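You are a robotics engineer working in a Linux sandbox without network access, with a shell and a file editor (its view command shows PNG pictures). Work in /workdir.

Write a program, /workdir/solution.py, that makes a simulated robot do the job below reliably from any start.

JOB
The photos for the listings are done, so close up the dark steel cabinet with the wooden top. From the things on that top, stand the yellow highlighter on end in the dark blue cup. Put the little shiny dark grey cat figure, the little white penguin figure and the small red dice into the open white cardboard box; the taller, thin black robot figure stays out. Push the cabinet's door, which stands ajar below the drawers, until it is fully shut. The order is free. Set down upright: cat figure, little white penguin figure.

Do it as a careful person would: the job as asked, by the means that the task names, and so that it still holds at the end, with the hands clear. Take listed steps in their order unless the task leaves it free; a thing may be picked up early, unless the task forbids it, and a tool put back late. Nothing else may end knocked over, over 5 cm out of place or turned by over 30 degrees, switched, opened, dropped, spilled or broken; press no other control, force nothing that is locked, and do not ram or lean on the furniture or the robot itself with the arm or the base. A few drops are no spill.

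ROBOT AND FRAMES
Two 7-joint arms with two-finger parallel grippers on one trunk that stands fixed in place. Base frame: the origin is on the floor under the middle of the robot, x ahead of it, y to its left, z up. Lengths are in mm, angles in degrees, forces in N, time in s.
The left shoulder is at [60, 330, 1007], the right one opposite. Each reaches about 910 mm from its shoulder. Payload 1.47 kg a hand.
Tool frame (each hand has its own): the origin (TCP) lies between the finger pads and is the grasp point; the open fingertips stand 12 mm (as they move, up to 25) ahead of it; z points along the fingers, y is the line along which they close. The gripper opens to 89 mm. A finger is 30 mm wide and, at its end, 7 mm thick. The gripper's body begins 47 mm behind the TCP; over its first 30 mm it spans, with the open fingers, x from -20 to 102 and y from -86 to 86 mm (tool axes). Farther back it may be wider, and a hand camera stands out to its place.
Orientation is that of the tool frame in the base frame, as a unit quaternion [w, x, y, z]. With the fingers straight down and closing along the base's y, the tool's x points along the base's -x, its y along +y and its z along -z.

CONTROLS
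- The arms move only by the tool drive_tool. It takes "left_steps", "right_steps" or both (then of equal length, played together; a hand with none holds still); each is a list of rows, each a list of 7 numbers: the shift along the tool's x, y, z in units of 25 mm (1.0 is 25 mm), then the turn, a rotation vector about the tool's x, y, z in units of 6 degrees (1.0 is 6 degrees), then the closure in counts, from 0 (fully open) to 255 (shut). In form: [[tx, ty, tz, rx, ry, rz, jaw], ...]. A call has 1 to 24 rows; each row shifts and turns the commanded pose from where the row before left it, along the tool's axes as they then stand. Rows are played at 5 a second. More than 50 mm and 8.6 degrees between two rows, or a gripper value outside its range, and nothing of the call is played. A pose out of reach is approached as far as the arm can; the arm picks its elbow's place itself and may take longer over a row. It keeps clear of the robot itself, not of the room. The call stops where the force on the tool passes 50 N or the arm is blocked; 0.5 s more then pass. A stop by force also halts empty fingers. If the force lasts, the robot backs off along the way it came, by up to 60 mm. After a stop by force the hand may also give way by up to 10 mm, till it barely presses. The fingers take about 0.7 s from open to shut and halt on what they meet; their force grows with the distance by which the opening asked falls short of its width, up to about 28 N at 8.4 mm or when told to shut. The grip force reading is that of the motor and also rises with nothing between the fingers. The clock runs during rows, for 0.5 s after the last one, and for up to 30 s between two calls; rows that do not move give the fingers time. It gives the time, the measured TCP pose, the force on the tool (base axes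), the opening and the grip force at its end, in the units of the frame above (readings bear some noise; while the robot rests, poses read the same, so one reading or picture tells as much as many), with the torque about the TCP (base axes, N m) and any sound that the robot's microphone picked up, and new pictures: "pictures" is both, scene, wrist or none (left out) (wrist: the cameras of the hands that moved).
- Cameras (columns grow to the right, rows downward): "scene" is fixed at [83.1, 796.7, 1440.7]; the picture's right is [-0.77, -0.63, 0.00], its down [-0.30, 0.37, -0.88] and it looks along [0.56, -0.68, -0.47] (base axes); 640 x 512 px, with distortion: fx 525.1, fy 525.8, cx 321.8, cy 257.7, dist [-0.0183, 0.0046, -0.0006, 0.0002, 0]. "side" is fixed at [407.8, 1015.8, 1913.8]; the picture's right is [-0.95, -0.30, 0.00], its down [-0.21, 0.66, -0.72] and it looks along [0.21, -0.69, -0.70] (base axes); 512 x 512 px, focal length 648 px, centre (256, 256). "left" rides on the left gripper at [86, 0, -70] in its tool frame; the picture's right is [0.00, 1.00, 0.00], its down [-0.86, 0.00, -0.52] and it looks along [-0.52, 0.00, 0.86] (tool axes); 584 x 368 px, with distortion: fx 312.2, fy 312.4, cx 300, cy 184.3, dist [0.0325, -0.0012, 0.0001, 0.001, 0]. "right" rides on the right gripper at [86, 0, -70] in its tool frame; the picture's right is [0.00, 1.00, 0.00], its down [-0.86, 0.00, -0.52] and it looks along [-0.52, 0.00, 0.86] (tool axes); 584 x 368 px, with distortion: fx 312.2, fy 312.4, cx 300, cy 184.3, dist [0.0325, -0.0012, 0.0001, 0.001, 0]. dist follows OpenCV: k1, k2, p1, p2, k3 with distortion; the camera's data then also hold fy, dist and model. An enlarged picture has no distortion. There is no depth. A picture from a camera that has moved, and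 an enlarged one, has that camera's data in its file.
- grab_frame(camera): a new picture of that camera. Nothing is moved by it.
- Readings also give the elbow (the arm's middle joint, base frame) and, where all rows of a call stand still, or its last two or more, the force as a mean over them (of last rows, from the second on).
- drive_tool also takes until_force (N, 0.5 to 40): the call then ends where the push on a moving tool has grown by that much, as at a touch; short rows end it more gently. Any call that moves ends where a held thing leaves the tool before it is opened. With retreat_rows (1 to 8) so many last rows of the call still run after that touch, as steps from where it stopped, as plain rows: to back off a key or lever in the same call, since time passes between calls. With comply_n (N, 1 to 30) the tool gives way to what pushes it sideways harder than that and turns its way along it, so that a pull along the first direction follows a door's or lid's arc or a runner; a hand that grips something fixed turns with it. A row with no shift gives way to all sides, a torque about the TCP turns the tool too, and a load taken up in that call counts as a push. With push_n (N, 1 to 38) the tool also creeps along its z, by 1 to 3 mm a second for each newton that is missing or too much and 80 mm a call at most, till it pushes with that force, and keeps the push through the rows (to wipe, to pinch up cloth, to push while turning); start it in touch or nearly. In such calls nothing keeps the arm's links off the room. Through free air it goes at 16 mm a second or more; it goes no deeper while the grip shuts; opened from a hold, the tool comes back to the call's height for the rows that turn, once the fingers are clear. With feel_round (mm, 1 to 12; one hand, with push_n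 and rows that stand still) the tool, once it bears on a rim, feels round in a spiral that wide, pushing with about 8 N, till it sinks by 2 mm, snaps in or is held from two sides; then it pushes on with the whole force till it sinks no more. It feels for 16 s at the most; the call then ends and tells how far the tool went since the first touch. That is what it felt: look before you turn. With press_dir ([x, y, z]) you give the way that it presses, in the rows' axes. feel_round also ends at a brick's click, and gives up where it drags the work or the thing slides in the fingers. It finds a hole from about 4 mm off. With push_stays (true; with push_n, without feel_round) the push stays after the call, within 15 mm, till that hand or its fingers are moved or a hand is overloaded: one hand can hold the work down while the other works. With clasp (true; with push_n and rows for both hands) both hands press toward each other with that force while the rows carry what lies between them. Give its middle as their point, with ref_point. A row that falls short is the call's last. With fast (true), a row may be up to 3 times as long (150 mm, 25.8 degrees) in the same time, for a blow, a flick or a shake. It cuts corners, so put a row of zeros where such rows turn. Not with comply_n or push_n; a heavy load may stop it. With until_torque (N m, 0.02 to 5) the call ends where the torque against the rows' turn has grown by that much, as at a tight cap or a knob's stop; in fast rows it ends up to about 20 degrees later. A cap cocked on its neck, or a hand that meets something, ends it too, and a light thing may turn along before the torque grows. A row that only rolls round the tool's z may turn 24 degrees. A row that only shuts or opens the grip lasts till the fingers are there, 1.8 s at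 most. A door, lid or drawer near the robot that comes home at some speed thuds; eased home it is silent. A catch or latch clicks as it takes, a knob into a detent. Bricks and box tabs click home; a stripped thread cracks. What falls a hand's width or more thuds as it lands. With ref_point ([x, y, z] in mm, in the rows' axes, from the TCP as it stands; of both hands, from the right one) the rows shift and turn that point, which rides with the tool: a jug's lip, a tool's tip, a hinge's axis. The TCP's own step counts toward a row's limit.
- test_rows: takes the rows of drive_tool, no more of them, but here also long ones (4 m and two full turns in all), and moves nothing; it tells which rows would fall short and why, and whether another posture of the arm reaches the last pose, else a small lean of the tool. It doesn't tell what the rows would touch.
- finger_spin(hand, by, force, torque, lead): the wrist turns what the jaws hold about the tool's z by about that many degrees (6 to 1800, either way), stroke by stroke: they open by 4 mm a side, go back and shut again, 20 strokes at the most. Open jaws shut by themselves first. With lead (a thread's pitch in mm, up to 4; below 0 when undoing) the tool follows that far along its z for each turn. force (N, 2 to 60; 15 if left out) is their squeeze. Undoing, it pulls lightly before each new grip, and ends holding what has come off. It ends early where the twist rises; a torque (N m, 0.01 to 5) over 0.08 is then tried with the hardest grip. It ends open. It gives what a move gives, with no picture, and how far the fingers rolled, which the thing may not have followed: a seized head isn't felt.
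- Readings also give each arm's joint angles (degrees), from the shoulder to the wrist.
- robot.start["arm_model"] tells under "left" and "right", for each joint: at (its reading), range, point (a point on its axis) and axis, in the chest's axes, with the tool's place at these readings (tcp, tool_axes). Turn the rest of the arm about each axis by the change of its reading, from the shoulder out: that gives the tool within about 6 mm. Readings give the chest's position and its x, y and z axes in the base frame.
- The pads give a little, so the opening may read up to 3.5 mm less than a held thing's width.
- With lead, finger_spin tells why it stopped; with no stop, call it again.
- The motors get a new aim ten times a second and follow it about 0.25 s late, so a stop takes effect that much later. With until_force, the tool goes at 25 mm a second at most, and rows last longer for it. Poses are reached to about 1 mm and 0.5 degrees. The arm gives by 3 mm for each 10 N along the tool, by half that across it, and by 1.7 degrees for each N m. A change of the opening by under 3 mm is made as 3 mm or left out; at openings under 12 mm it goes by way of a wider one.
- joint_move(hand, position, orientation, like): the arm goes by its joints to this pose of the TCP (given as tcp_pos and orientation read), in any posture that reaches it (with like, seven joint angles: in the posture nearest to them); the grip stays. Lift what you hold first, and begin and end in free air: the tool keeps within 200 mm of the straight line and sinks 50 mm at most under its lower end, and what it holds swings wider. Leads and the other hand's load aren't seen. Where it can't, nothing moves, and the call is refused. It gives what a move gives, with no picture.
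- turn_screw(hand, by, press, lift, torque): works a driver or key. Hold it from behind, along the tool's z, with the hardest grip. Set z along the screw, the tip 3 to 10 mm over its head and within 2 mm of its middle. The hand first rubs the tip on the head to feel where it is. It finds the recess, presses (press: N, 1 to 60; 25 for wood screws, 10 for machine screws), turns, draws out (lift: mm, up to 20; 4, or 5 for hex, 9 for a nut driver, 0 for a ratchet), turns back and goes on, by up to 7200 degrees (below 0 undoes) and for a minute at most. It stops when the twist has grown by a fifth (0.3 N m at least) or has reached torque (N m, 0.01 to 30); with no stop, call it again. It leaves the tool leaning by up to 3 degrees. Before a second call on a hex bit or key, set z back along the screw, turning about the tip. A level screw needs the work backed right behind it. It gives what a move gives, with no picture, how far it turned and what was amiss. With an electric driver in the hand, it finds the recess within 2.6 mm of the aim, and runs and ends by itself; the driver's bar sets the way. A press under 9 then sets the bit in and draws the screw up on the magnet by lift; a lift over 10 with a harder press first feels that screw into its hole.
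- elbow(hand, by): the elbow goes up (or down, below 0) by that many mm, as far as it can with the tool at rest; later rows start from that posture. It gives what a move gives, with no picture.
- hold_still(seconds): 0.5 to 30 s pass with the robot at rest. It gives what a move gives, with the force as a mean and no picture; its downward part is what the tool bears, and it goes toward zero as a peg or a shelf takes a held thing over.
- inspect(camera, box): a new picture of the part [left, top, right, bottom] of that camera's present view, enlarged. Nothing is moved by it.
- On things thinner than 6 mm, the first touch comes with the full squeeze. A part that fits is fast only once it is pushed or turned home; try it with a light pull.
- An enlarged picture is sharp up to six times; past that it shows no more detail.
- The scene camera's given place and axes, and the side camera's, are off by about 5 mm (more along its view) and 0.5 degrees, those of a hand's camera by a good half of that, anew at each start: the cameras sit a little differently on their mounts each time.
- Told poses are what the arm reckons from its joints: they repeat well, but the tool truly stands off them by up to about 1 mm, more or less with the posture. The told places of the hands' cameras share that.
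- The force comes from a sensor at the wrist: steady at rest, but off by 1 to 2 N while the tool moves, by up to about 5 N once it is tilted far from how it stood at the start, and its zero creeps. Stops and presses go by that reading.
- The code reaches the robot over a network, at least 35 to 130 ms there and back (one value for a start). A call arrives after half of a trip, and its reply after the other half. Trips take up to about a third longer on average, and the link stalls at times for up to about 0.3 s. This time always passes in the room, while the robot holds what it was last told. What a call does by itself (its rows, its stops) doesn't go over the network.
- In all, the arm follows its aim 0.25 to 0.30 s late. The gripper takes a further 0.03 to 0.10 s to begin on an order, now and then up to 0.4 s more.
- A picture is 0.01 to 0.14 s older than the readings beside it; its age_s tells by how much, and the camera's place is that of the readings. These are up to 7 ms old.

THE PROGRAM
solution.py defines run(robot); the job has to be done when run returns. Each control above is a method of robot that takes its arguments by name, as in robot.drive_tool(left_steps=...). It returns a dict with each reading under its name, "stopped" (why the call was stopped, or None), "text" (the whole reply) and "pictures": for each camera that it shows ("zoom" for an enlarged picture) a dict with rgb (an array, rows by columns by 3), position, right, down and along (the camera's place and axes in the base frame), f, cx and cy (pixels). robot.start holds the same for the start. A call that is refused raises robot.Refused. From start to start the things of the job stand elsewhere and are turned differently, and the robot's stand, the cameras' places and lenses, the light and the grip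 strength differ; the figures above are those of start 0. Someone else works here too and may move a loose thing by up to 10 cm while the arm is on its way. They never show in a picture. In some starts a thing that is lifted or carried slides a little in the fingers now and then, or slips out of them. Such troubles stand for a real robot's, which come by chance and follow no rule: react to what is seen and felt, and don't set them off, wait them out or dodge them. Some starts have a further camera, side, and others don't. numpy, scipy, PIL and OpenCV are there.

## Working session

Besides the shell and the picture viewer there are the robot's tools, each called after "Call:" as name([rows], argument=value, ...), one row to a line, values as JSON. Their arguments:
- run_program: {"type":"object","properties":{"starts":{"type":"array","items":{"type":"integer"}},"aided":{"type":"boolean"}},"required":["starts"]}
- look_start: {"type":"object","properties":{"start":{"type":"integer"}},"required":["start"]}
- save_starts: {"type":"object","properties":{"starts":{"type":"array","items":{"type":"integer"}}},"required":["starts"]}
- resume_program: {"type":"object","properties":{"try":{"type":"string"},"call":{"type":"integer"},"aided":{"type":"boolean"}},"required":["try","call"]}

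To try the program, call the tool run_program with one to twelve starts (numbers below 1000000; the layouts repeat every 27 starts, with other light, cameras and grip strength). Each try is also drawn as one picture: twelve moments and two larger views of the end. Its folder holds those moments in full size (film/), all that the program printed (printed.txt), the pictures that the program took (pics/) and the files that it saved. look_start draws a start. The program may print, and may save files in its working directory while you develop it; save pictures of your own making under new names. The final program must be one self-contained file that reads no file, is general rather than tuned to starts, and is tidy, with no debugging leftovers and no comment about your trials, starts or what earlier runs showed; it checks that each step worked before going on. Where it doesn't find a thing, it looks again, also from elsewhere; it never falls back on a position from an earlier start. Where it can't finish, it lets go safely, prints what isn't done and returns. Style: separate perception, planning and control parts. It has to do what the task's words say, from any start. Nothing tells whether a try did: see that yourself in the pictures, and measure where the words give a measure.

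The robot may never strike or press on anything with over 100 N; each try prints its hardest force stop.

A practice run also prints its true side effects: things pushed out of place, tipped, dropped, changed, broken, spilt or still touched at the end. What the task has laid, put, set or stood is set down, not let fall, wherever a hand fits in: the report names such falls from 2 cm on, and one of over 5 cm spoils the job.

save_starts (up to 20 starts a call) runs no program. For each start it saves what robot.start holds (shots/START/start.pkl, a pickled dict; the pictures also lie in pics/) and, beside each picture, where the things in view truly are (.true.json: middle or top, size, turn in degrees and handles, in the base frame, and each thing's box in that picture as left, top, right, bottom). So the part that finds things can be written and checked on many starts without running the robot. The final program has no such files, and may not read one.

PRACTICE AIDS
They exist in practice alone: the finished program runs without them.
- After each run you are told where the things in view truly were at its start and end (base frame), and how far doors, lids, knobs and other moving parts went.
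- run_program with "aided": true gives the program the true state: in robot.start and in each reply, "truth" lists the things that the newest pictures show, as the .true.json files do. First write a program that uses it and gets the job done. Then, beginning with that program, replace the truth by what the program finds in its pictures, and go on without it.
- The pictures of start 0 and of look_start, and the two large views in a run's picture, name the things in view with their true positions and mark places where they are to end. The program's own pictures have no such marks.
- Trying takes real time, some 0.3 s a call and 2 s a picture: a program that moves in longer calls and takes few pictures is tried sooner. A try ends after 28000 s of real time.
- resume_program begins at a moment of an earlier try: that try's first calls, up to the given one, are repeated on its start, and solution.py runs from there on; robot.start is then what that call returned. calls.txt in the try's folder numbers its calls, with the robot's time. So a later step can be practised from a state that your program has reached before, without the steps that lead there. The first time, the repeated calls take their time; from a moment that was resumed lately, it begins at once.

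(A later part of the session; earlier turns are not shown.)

```bash
cd /workdir && cat src/34_grasps.py; cat probe_lib.py; cat solution.py
```

```text
# ---- Grips and set-downs.

# Candidate ways to stand at a thing: the thing's pose, the tool's pose there and above it, the index
# of the grip, the cost, and the arm's postures below and above.
Stance = namedtuple("Stance", "thing tool above grip cost low high")
Move = namedtuple("Move", "hand grip take put final cost")
RELAY_COST = 3.0


def grip_at(height, angle, pad_x, pad_z):
    """Tool pose in a thing's frame: the axis point at `height` lies at (pad_x, pad_z) between the pads."""
    return shift(z=height) @ leaning(angle) @ shift(-pad_x, 0, -pad_z)


def low_pad_point(tilt, height):
    """Middle of the leaning pad at `height` above its lowest corner."""
    c, s = np.cos(np.radians(tilt)), abs(np.sin(np.radians(tilt)))
    back, front = -height * s / c, min(height * c / max(s, 1e-6), (2 * PAD_HALF_WIDTH - height * s) / c)
    ahead = (back + front) / 2
    x = -PAD_HALF_WIDTH + height * s + ahead * c
    return (x if tilt >= 0 else -x), fingertip(16) - height * c + ahead * s


def grips_for(name):
    """The ways to hold a thing, as tool poses in its frame, and their costs."""
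    shape, grips = SHAPES[name], []
    if name == DICE:
        for tilt in (0, 15, 25, 35, 45, 55):
            grips.append((grip_at(9.5, tilt, *low_pad_point(tilt, 8.0)), 0.4 * (tilt / 45) ** 2))
    if name in FIGURES:
        heights = {CAT: ((15, 0), (22, 0.3), (30, 0.6), (36, 1.0)), PENGUIN: ((15, 0), (20, 0.3), (25, 0.6), (30, 1.0))}
        for tilt, (height, cost) in product((0, 15, 25, 35, 45, 55), heights[name]):
            grips.append((grip_at(height, tilt, -8 * min(1, tilt / 25), fingertip(16) - 8), cost + 0.4 * (tilt / 45) ** 2))
    if name != DICE:
        heights = {CAT: (37,), PENGUIN: (31,), PEN: (14, 45, 78)}[name]
        for height, tilt, side in product(heights, (-38, -20, 0, 20, 35, 48, 60), (-90, 90)):
            grip = grip_at(height, tilt + side, *low_pad_point(tilt, shape.lying_height - 1.0))
            grips.append((grip, 0.0 if name == PEN else 2.0))
    return np.array([g for g, _ in grips]), np.array([c for _, c in grips])


def is_upright(pose):
    return pose[2, 2] > 0.9


def lying_pose(name, x, y, direction, floor=TOP):
    """Pose of a thing that lies with its middle at (x, y) and its top end toward `direction`."""
    shape = SHAPES[name]
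    return shift(x, y, floor + shape.lying_height) @ turn("z", direction) @ turn("y", 90) @ shift(z=-shape.length / 2)


def middle(name, pose):
    return apply(pose, (0, 0, SHAPES[name].length / 2)) if name in SHAPES else pose[:3, 3]


def look_alikes(name, pose, slack):
    """Poses that are the same to the jaws, with costs. With `slack` also ones into which the jaws turn the thing."""
    if name in FIGURES and is_upright(pose):
        return pose @ turn("z", np.arange(0, 360, 10)), np.zeros(36)
    rolls = (0, 90, 180, 270) if name == DICE else (0, 180)
    roll, askew = grid(rolls, (-36, -24, -12, 0, 12, 24, 36) if slack else (0,))
    centre = shift(*middle(name, pose))
    return centre @ turn("z", askew) @ np.linalg.inv(centre) @ pose @ turn("z", roll), (askew / 18) ** 2


def in_box(world, name, pose):
    x, y, _ = apply(np.linalg.inv(world.things[BOX]), middle(name, pose))
    return abs(x) < BOX_HALF[0] and abs(y) < BOX_HALF[1]


def way_up(tools, height):
    """Offsets that lift the tools by `height`, drawing leaning ones back a little."""
    return np.asarray(height)[..., None] * (UP - 0.3 * tools[..., :3, 2] * (1, 1, 0))


def select(stances, index):
    return Stance(*(field[index] for field in stances))


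def stances(space, name, poses, costs, grips, opening, floor, rise, groups=None, tries=24):
    """The best few stances of each group (by default, of each grip) at the thing's candidate poses."""
    which, grip = grid(np.arange(len(poses)), np.arange(len(grips)))
    tools, cost = poses[which] @ grips[grip], costs[which].astype(float)
    group = grip if groups is None else grip * (groups.max() + 1) + groups[which]
    lift = rise(poses[which], tools)
    reach = np.maximum(wrist_distance(space.hand, tools), wrist_distance(space.hand, moved(tools, lift)))
    cost += 1.5 * shortfall(-reach, -590, -643) + shortfall(wrist_distance(space.hand, tools), 280, 170)
    keep = np.flatnonzero(np.isfinite(cost) & (tools[:, 2, 2] < -0.2))

    def narrow(extra):
        cost[keep] += extra
        return keep[np.isfinite(cost[keep])]

    for spheres, wanted, least in ((pad_spheres(16)[::7], 0.1, 0.0), (housing_spheres(opening), 10, 4)):
        heights = tools[keep, 2, :3] @ spheres[:, :3].T + tools[keep, 2, 3:] - spheres[:, 3]
        keep = narrow(shortfall(heights.min(1) - floor, wanted, least))
    shape = SHAPES[name].spheres
    keep = narrow(shortfall(least_gap(space.obstacles, carried(poses[which[keep]], shape), shape[:, 3]), 1e3, -1e6) * 0)
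    gap = space.gripper_gap(tools[keep], opening)
    keep = narrow(2.5 * shortfall(gap, 12, 3))
    keep = best_of_groups(keep, cost, group, 3 * tries)
    gap = space.gripper_gap(tools[keep], opening)
    on_the_way = np.min([space.gripper_gap(moved(tools[keep], f * lift[keep]), opening) for f in (0.12, 0.3, 0.6, 1)], 0)
    keep = narrow(2.5 * (shortfall(np.minimum(gap, on_the_way), 12, 3) - shortfall(gap, 12, 3)))
    keep = best_of_groups(keep, cost, group, tries)
    extra, low, high = space.postures(*(moved(tools[keep], f * lift[keep]) for f in (0, 0.5, 1)))
    found = Stance(poses[which[keep]], tools[keep], moved(tools[keep], lift[keep]), grip[keep], cost[keep] + extra, low, high)
    return select(found, np.argsort(found.cost)[:np.isfinite(extra).sum()])


def best_of_groups(index, cost, group, count):
    index = index[np.lexsort((cost[index], group[index]))]
    rank = np.arange(len(index)) - np.searchsorted(group[index], group[index])
    return index[rank < count]


def rise_by(height):
    return lambda things, tools: way_up(tools, height)


def takes(world, space, name, pose, grips):
    poses, costs = look_alikes(name, pose, slack=True)
    boxed = in_box(world, name, pose)
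    return stances(space, name, poses, costs, grips, SHAPES[name].take_opening - 6 * boxed, TOP + BOX_FLOOR * boxed, rise_by(75))


def tool_headings(hand, target, grip, spread):
    """Yaws of a thing at `target` that let the held tool lean away from the shoulder, give or take `spread`."""
    lean = grip[:3, 2] if norm(grip[:2, 2]) > 0.1 else grip[:3, 0]
    return heading(target - SHOULDER[hand]) - heading(lean) + np.asarray(spread)


def box_puts(world, space, name, grips, step=10.0):
    """Stances that set the thing down in the box, grouped by the spot."""
    box = world.things[BOX]
    spots = np.c_[tuple(grid(np.arange(-60, 60.1, step), np.arange(-36, 36.1, step * 0.9)))]
    drops = (0, 6, 12) if name == DICE else (0,)
    spot, yaw, drop = grid(np.arange(len(spots)), np.arange(0, 360, 12), drops)
    x, y, _ = apply(box, np.c_[spots[spot], np.zeros(len(spot))]).T
    poses = shift(x, y, TOP + BOX_FLOOR + drop) @ turn("z", yaw + heading(box[:3, 0]))
    shape = SHAPES[name].spheres
    costs = drop / 6 + 2 * shortfall(least_gap(space.obstacles, carried(poses, shape), shape[:, 3]), 16, 6)
    ok = np.isfinite(costs)
    cell = np.unique(np.round(spots / 20), axis=0, return_inverse=True)[1].ravel()
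    return stances(space, name, poses[ok], costs[ok], grips, SHAPES[name].release_opening, TOP + BOX_FLOOR,
                   rise_by(72), cell[spot[ok]], tries=2)


def cup_puts(world, space, grips):
    """Stances that stand the highlighter in the cup."""
    cup, shape = shift(*world.things[CUP][:3, 3]), SHAPES[PEN]
    flip, lean, foot, drop = grid((0, 1), np.arange(-24, 25, 6), np.arange(-18, 19, 6), (0, 4, 8, 12))
    ends = np.array([np.eye(4), shift(z=shape.length) @ turn("y", 180)])
    inside = shift(foot, 0, CUP_FLOOR + drop + 8 * np.abs(np.sin(np.radians(lean))) * (1 - flip)) @ turn("y", lean) @ ends[flip]
    wall = [cup_wall(np.eye(4))]
    costs = drop / 6 + (lean / 30) ** 2 + (foot / 25) ** 2
    costs += shortfall(least_gap(wall, carried(inside, shape.spheres), shape.spheres[:, 3]), 10, 3)
    found = []
    for index, grip in enumerate(grips):
        tools = inside @ grip
        fit = costs + 2.5 * shortfall(space.gripper_gap(tools, shape.release_opening, wall), 12, 3)
        fit[tools[:, 2, 2] > -0.2] = np.inf
        best = best_of_groups(np.flatnonzero(np.isfinite(fit)), fit, lean, 1)
        if len(best):
            pick, yaw = grid(best, np.arange(0, 360, 12))
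            some = stances(space, PEN, cup @ turn("z", yaw) @ inside[pick], costs[pick], grip[None], shape.release_opening,
                           TOP + CUP_FLOOR, out_of_cup)
            found.append(some._replace(grip=some.grip + index))
    return joined(found)


def out_of_cup(things, tools):
    """Offsets that draw the highlighter out with its lower end well inside the rim."""
    axis = things[:, :3, 2] * np.sign(things[:, 2:3, 2])
    return 124 * (UP + 0.5 * axis * (1, 1, 0))


def joined(parts):
    if not parts:
        return Stance(*(np.zeros(0, int),) * 7)
    every = Stance(*map(np.concatenate, zip(*parts)))
    return select(every, np.argsort(every.cost))


def goal_puts(world, space, name, grips):
    return cup_puts(world, space, grips) if name == PEN else box_puts(world, space, name, grips)


def free_spots(world, name, count=7):
    """Roomy spots on the top, apart from each other, where a thing can be put down in between."""
    space = Space(world, HANDS[0], without=(name,))
    x, y = grid(np.arange(70, 260, 20), np.arange(-200, 320, 20))
    spots = apply(world.cabinet, np.c_[x, y, np.full(len(x), TOP + 20)])
    room = least_gap(space.obstacles, spots.T[..., None], np.zeros(1))
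    room[[in_box(world, BOX, shift(*spot)) for spot in spots]] = 0
    reach = np.array([norm(spots - SHOULDER[hand]) for hand in HANDS])
    score = np.minimum(room, 110) - 0.15 * np.abs(reach[0] - 600) - 0.1 * np.maximum(reach[1] - 700, 0) * (reach[1].min() < 700)
    score[room < SHAPES[name].length / 2 + 25] = -np.inf
    chosen = []
    while len(chosen) < count and np.isfinite(score.max()):
        chosen.append(spots[score.argmax()])
        score[norm(spots - chosen[-1]) < 65] = -np.inf
    return chosen


def resting_poses(world, name, lying):
    """Poses on free spots of the top; upright ones and, if asked for, lying ones."""
    poses = []
    for x, y, _ in free_spots(world, name):
        if name == DICE:
            poses += [shift(x, y, TOP) @ turn("z", yaw) for yaw in (0, 30, 60)]
        elif name != PEN:
            poses.append(shift(x, y, TOP))
        if lying and name != DICE:
            poses += [lying_pose(name, x, y, direction) for direction in range(0, 360, 30)]
    return poses


def top_puts(space, name, rests, grips):
    """Stances at each of the resting poses, and the pose's index for each stance."""
    alike = [look_alikes(name, pose, slack=False)[0] for pose in rests]
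    poses, owner = np.concatenate(alike), np.repeat(np.arange(len(rests)), [len(a) for a in alike])
    found = stances(space, name, poses, np.zeros(len(poses)), grips, SHAPES[name].take_opening, TOP, rise_by(75), owner, tries=2)
    index = {pose.tobytes(): i for pose, i in zip(poses, owner)}
    return found, np.array([index[pose.tobytes()] for pose in found.thing], int)


def cheapest(found, count, rows=None, row_count=1):
    """Least cost of the stances for each row and grip."""
    cost = np.full((row_count, count), np.inf)
    np.minimum.at(cost, (np.zeros(len(found.cost), int) if rows is None else rows, found.grip), found.cost)
    return cost


def plan_move(world, name):
    """The next pick and place on the cheapest way to the thing's goal, by way of rests on the top if need be."""
    grips, grip_costs = grips_for(name)
    spaces = [Space(world.with_idle_arms_parked(hand), hand, without=(name,)) for hand in HANDS]
    take = [takes(world, space, name, world.things[name], grips) for space in spaces]
    first = np.concatenate([cheapest(t, len(grips))[0] for t in take]) + np.tile(grip_costs, 2)
    if not np.isfinite(first).any():
        return None
    put = [goal_puts(world, space, name, grips) for space in spaces]
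    last = np.concatenate([cheapest(p, len(grips))[0] for p in put])
    total, rest = first + last, None
    if total.min() > RELAY_COST + last.min() + 0.5:
        rests = resting_poses(world, name, lying=name == PEN or not is_upright(world.things[name]))
        if rests:
            table = [top_puts(space, name, rests, grips) for space in spaces]
            at_rest = np.concatenate([cheapest(t, len(grips), rows, len(rests)) for t, rows in table], 1)
            onward = last
            for _ in range(2):
                from_rest = (at_rest + np.tile(grip_costs, 2) + onward).min(1)
                via = at_rest + from_rest[:, None] + RELAY_COST
                onward = np.minimum(last, via.min(0))
            if (first + onward).min() < total.min():
                total = first + onward
                rest = via[:, total.argmin()].argmin()
    if not np.isfinite(total.min()):
        return None
    side, grip = divmod(total.argmin(), len(grips))
    ways = select(take[side], take[side].grip == grip)
    return Move(HANDS[side], grips[grip], ways, None if rest is None else rests[rest], rest is None, total.min())


import numpy as np, pickle, time
from scipy.spatial.transform import Rotation as Rot
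A=np.array
def quat(q): return Rot.from_quat([q[1],q[2],q[3],q[0]]).as_matrix()
def toq(R):
    q=Rot.from_matrix(R).as_quat(); return [float(q[3]),*map(float,q[:3])]
def ori(yaw,tilt):
    return Rot.from_euler('ZY',[yaw,-tilt],degrees=True).as_matrix()@np.diag([1.,-1,-1])
LOG=[]
class P:
    def __init__(s,robot,h='left'): s.rb=robot;s.r=robot.start;s.h=h
    def rec(s,tag,r):
        s.r=r; LOG.append((tag,r)); h=s.h; print(tag,r['clock'],r[h+'_tcp_pos'],r[h+'_joint angles'],r[h+'_gripper_width'],r[h+'_grip_force'],r[h+'_wrist_force'],r['stopped']); return r
    def go(s,p,R,jaw=0,pics='none',step=45,tag='go',**kw):
        r=s.r;h=s.h;p=A(p,float);p0=A(r[h+'_tcp_pos']);R0=quat(r[h+'_orientation'])
        rv=Rot.from_matrix(R0.T@R).as_rotvec(degrees=True);n=int(max(1,np.ceil(np.linalg.norm(p-p0)/step),np.ceil(np.linalg.norm(rv)/8)))
        rows=[];Rc=R0
        for i in range(n):
            rows.append([*(Rc.T@(p-p0)/n/25),*(rv/n/6),jaw]);Rc=Rc@Rot.from_rotvec(rv/n,degrees=True).as_matrix()
        rows=[[float(v) for v in w] for w in rows]
        for i in range(0,n,24): r=s.rec(tag,s.rb.drive_tool(**{h+'_steps':rows[i:i+24]},pictures=pics if i+24>=n else 'none',**kw))
        return r
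    def jaw(s,j,pics='none'): return s.rec('jaw',s.rb.drive_tool(**{s.h+'_steps':[[0,0,0,0,0,0,j]]},pictures=pics))
    def zoom(s,cam,c,rad,tag):
        pc=s.rb.start['pictures'][cam] if cam in('scene','side') else s.rb.grab_frame(camera=cam)['pictures'][cam]
        d=A(c)-pc['position'];z=d@pc['along']
        u,v=pc['cx']+pc['f']*d@pc['right']/z,pc['cy']+pc['f']*d@pc['down']/z;w=pc['f']*rad/z
        try: r=s.rb.inspect(camera=cam,box=[int(max(0,u-w)),int(max(0,v-w)),int(u+w),int(v+w)])
        except Exception as e: print(e); return
        LOG.append((tag,{**s.r,'pictures':r['pictures']}))
def save(): pickle.dump(LOG,open('log.pkl','wb'))
def things(r): return {t['name']:t for t in r['truth']}
import numpy as np, pickle, time
from scipy.spatial.transform import Rotation as Rot
A=np.array
def quat(q): return Rot.from_quat([q[1],q[2],q[3],q[0]]).as_matrix()
def toq(R):
    q=Rot.from_matrix(R).as_quat(); return [float(q[3]),*map(float,q[:3])]
def ori(yaw,tilt):
    return Rot.from_euler('ZY',[yaw,-tilt],degrees=True).as_matrix()@np.diag([1.,-1,-1])
LOG=[]
class P:
    def __init__(s,robot,h='left'): s.rb=robot;s.r=robot.start;s.h=h
    def rec(s,tag,r):
        s.r=r; LOG.append((tag,r)); h=s.h; print(tag,r['clock'],r[h+'_tcp_pos'],r[h+'_joint angles'],r[h+'_gripper_width'],r[h+'_grip_force'],r[h+'_wrist_force'],r['stopped']); return r
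    def go(s,p,R,jaw=0,pics='none',step=45,tag='go',**kw):
        r=s.r;h=s.h;p=A(p,float);p0=A(r[h+'_tcp_pos']);R0=quat(r[h+'_orientation'])
        rv=Rot.from_matrix(R0.T@R).as_rotvec(degrees=True);n=int(max(1,np.ceil(np.linalg.norm(p-p0)/step),np.ceil(np.linalg.norm(rv)/8)))
        rows=[];Rc=R0
        for i in range(n):
            rows.append([*(Rc.T@(p-p0)/n/25),*(rv/n/6),jaw]);Rc=Rc@Rot.from_rotvec(rv/n,degrees=True).as_matrix()
        rows=[[float(v) for v in w] for w in rows]
        for i in range(0,n,24): r=s.rec(tag,s.rb.drive_tool(**{h+'_steps':rows[i:i+24]},pictures=pics if i+24>=n else 'none',**kw))
        return r
    def jaw(s,j,pics='none'): return s.rec('jaw',s.rb.drive_tool(**{s.h+'_steps':[[0,0,0,0,0,0,j]]},pictures=pics))
    def zoom(s,cam,c,rad,tag):
        pc=s.rb.start['pictures'][cam] if cam in('scene','side') else s.rb.grab_frame(camera=cam)['pictures'][cam]
        d=A(c)-pc['position'];z=d@pc['along']
        u,v=pc['cx']+pc['f']*d@pc['right']/z,pc['cy']+pc['f']*d@pc['down']/z;w=pc['f']*rad/z
        try: r=s.rb.inspect(camera=cam,box=[int(max(0,u-w)),int(max(0,v-w)),int(u+w),int(v+w)])
        except Exception as e: print(e); return
        LOG.append((tag,{**s.r,'pictures':r['pictures']}))
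def save(): pickle.dump(LOG,open('log.pkl','wb'))
def things(r): return {t['name']:t for t in r['truth']}
def run(robot):
    p=P(robot);th=things(robot.start)
    p.rec('jm',robot.joint_move(hand='left',position=[450,250,1200],orientation=toq(ori(0,0)),like=[10,0,0,80,0,80,10]))
    c=A([570,430,1190.]);v=c-robot.start['pictures']['scene']['position'];v/=np.linalg.norm(v)
    R=ori(np.degrees(np.arctan2(v[1],v[0])),np.degrees(np.arcsin(v[2])))
    t=c+R[:,2]*60
    R2=R@Rot.from_euler('z',-90,degrees=True).as_matrix()
    p.go(t,R2,200);p.jaw(200);p.zoom('scene',c,135,'g');p.zoom('scene',t,45,'g');p.jaw(200,'both')
    for pos,yaw,tilt in (([620,330,1100],0,30),([750,330,1100],0,45),([600,100,1080],-80,50),([500,500,1100],60,40)):
        p.go(pos,ori(yaw,tilt),200);p.jaw(200,'scene')
        for cam in ('side','right'): LOG.append(('pic',{**p.r,'pictures':robot.grab_frame(camera=cam)['pictures']}))
    save()
```

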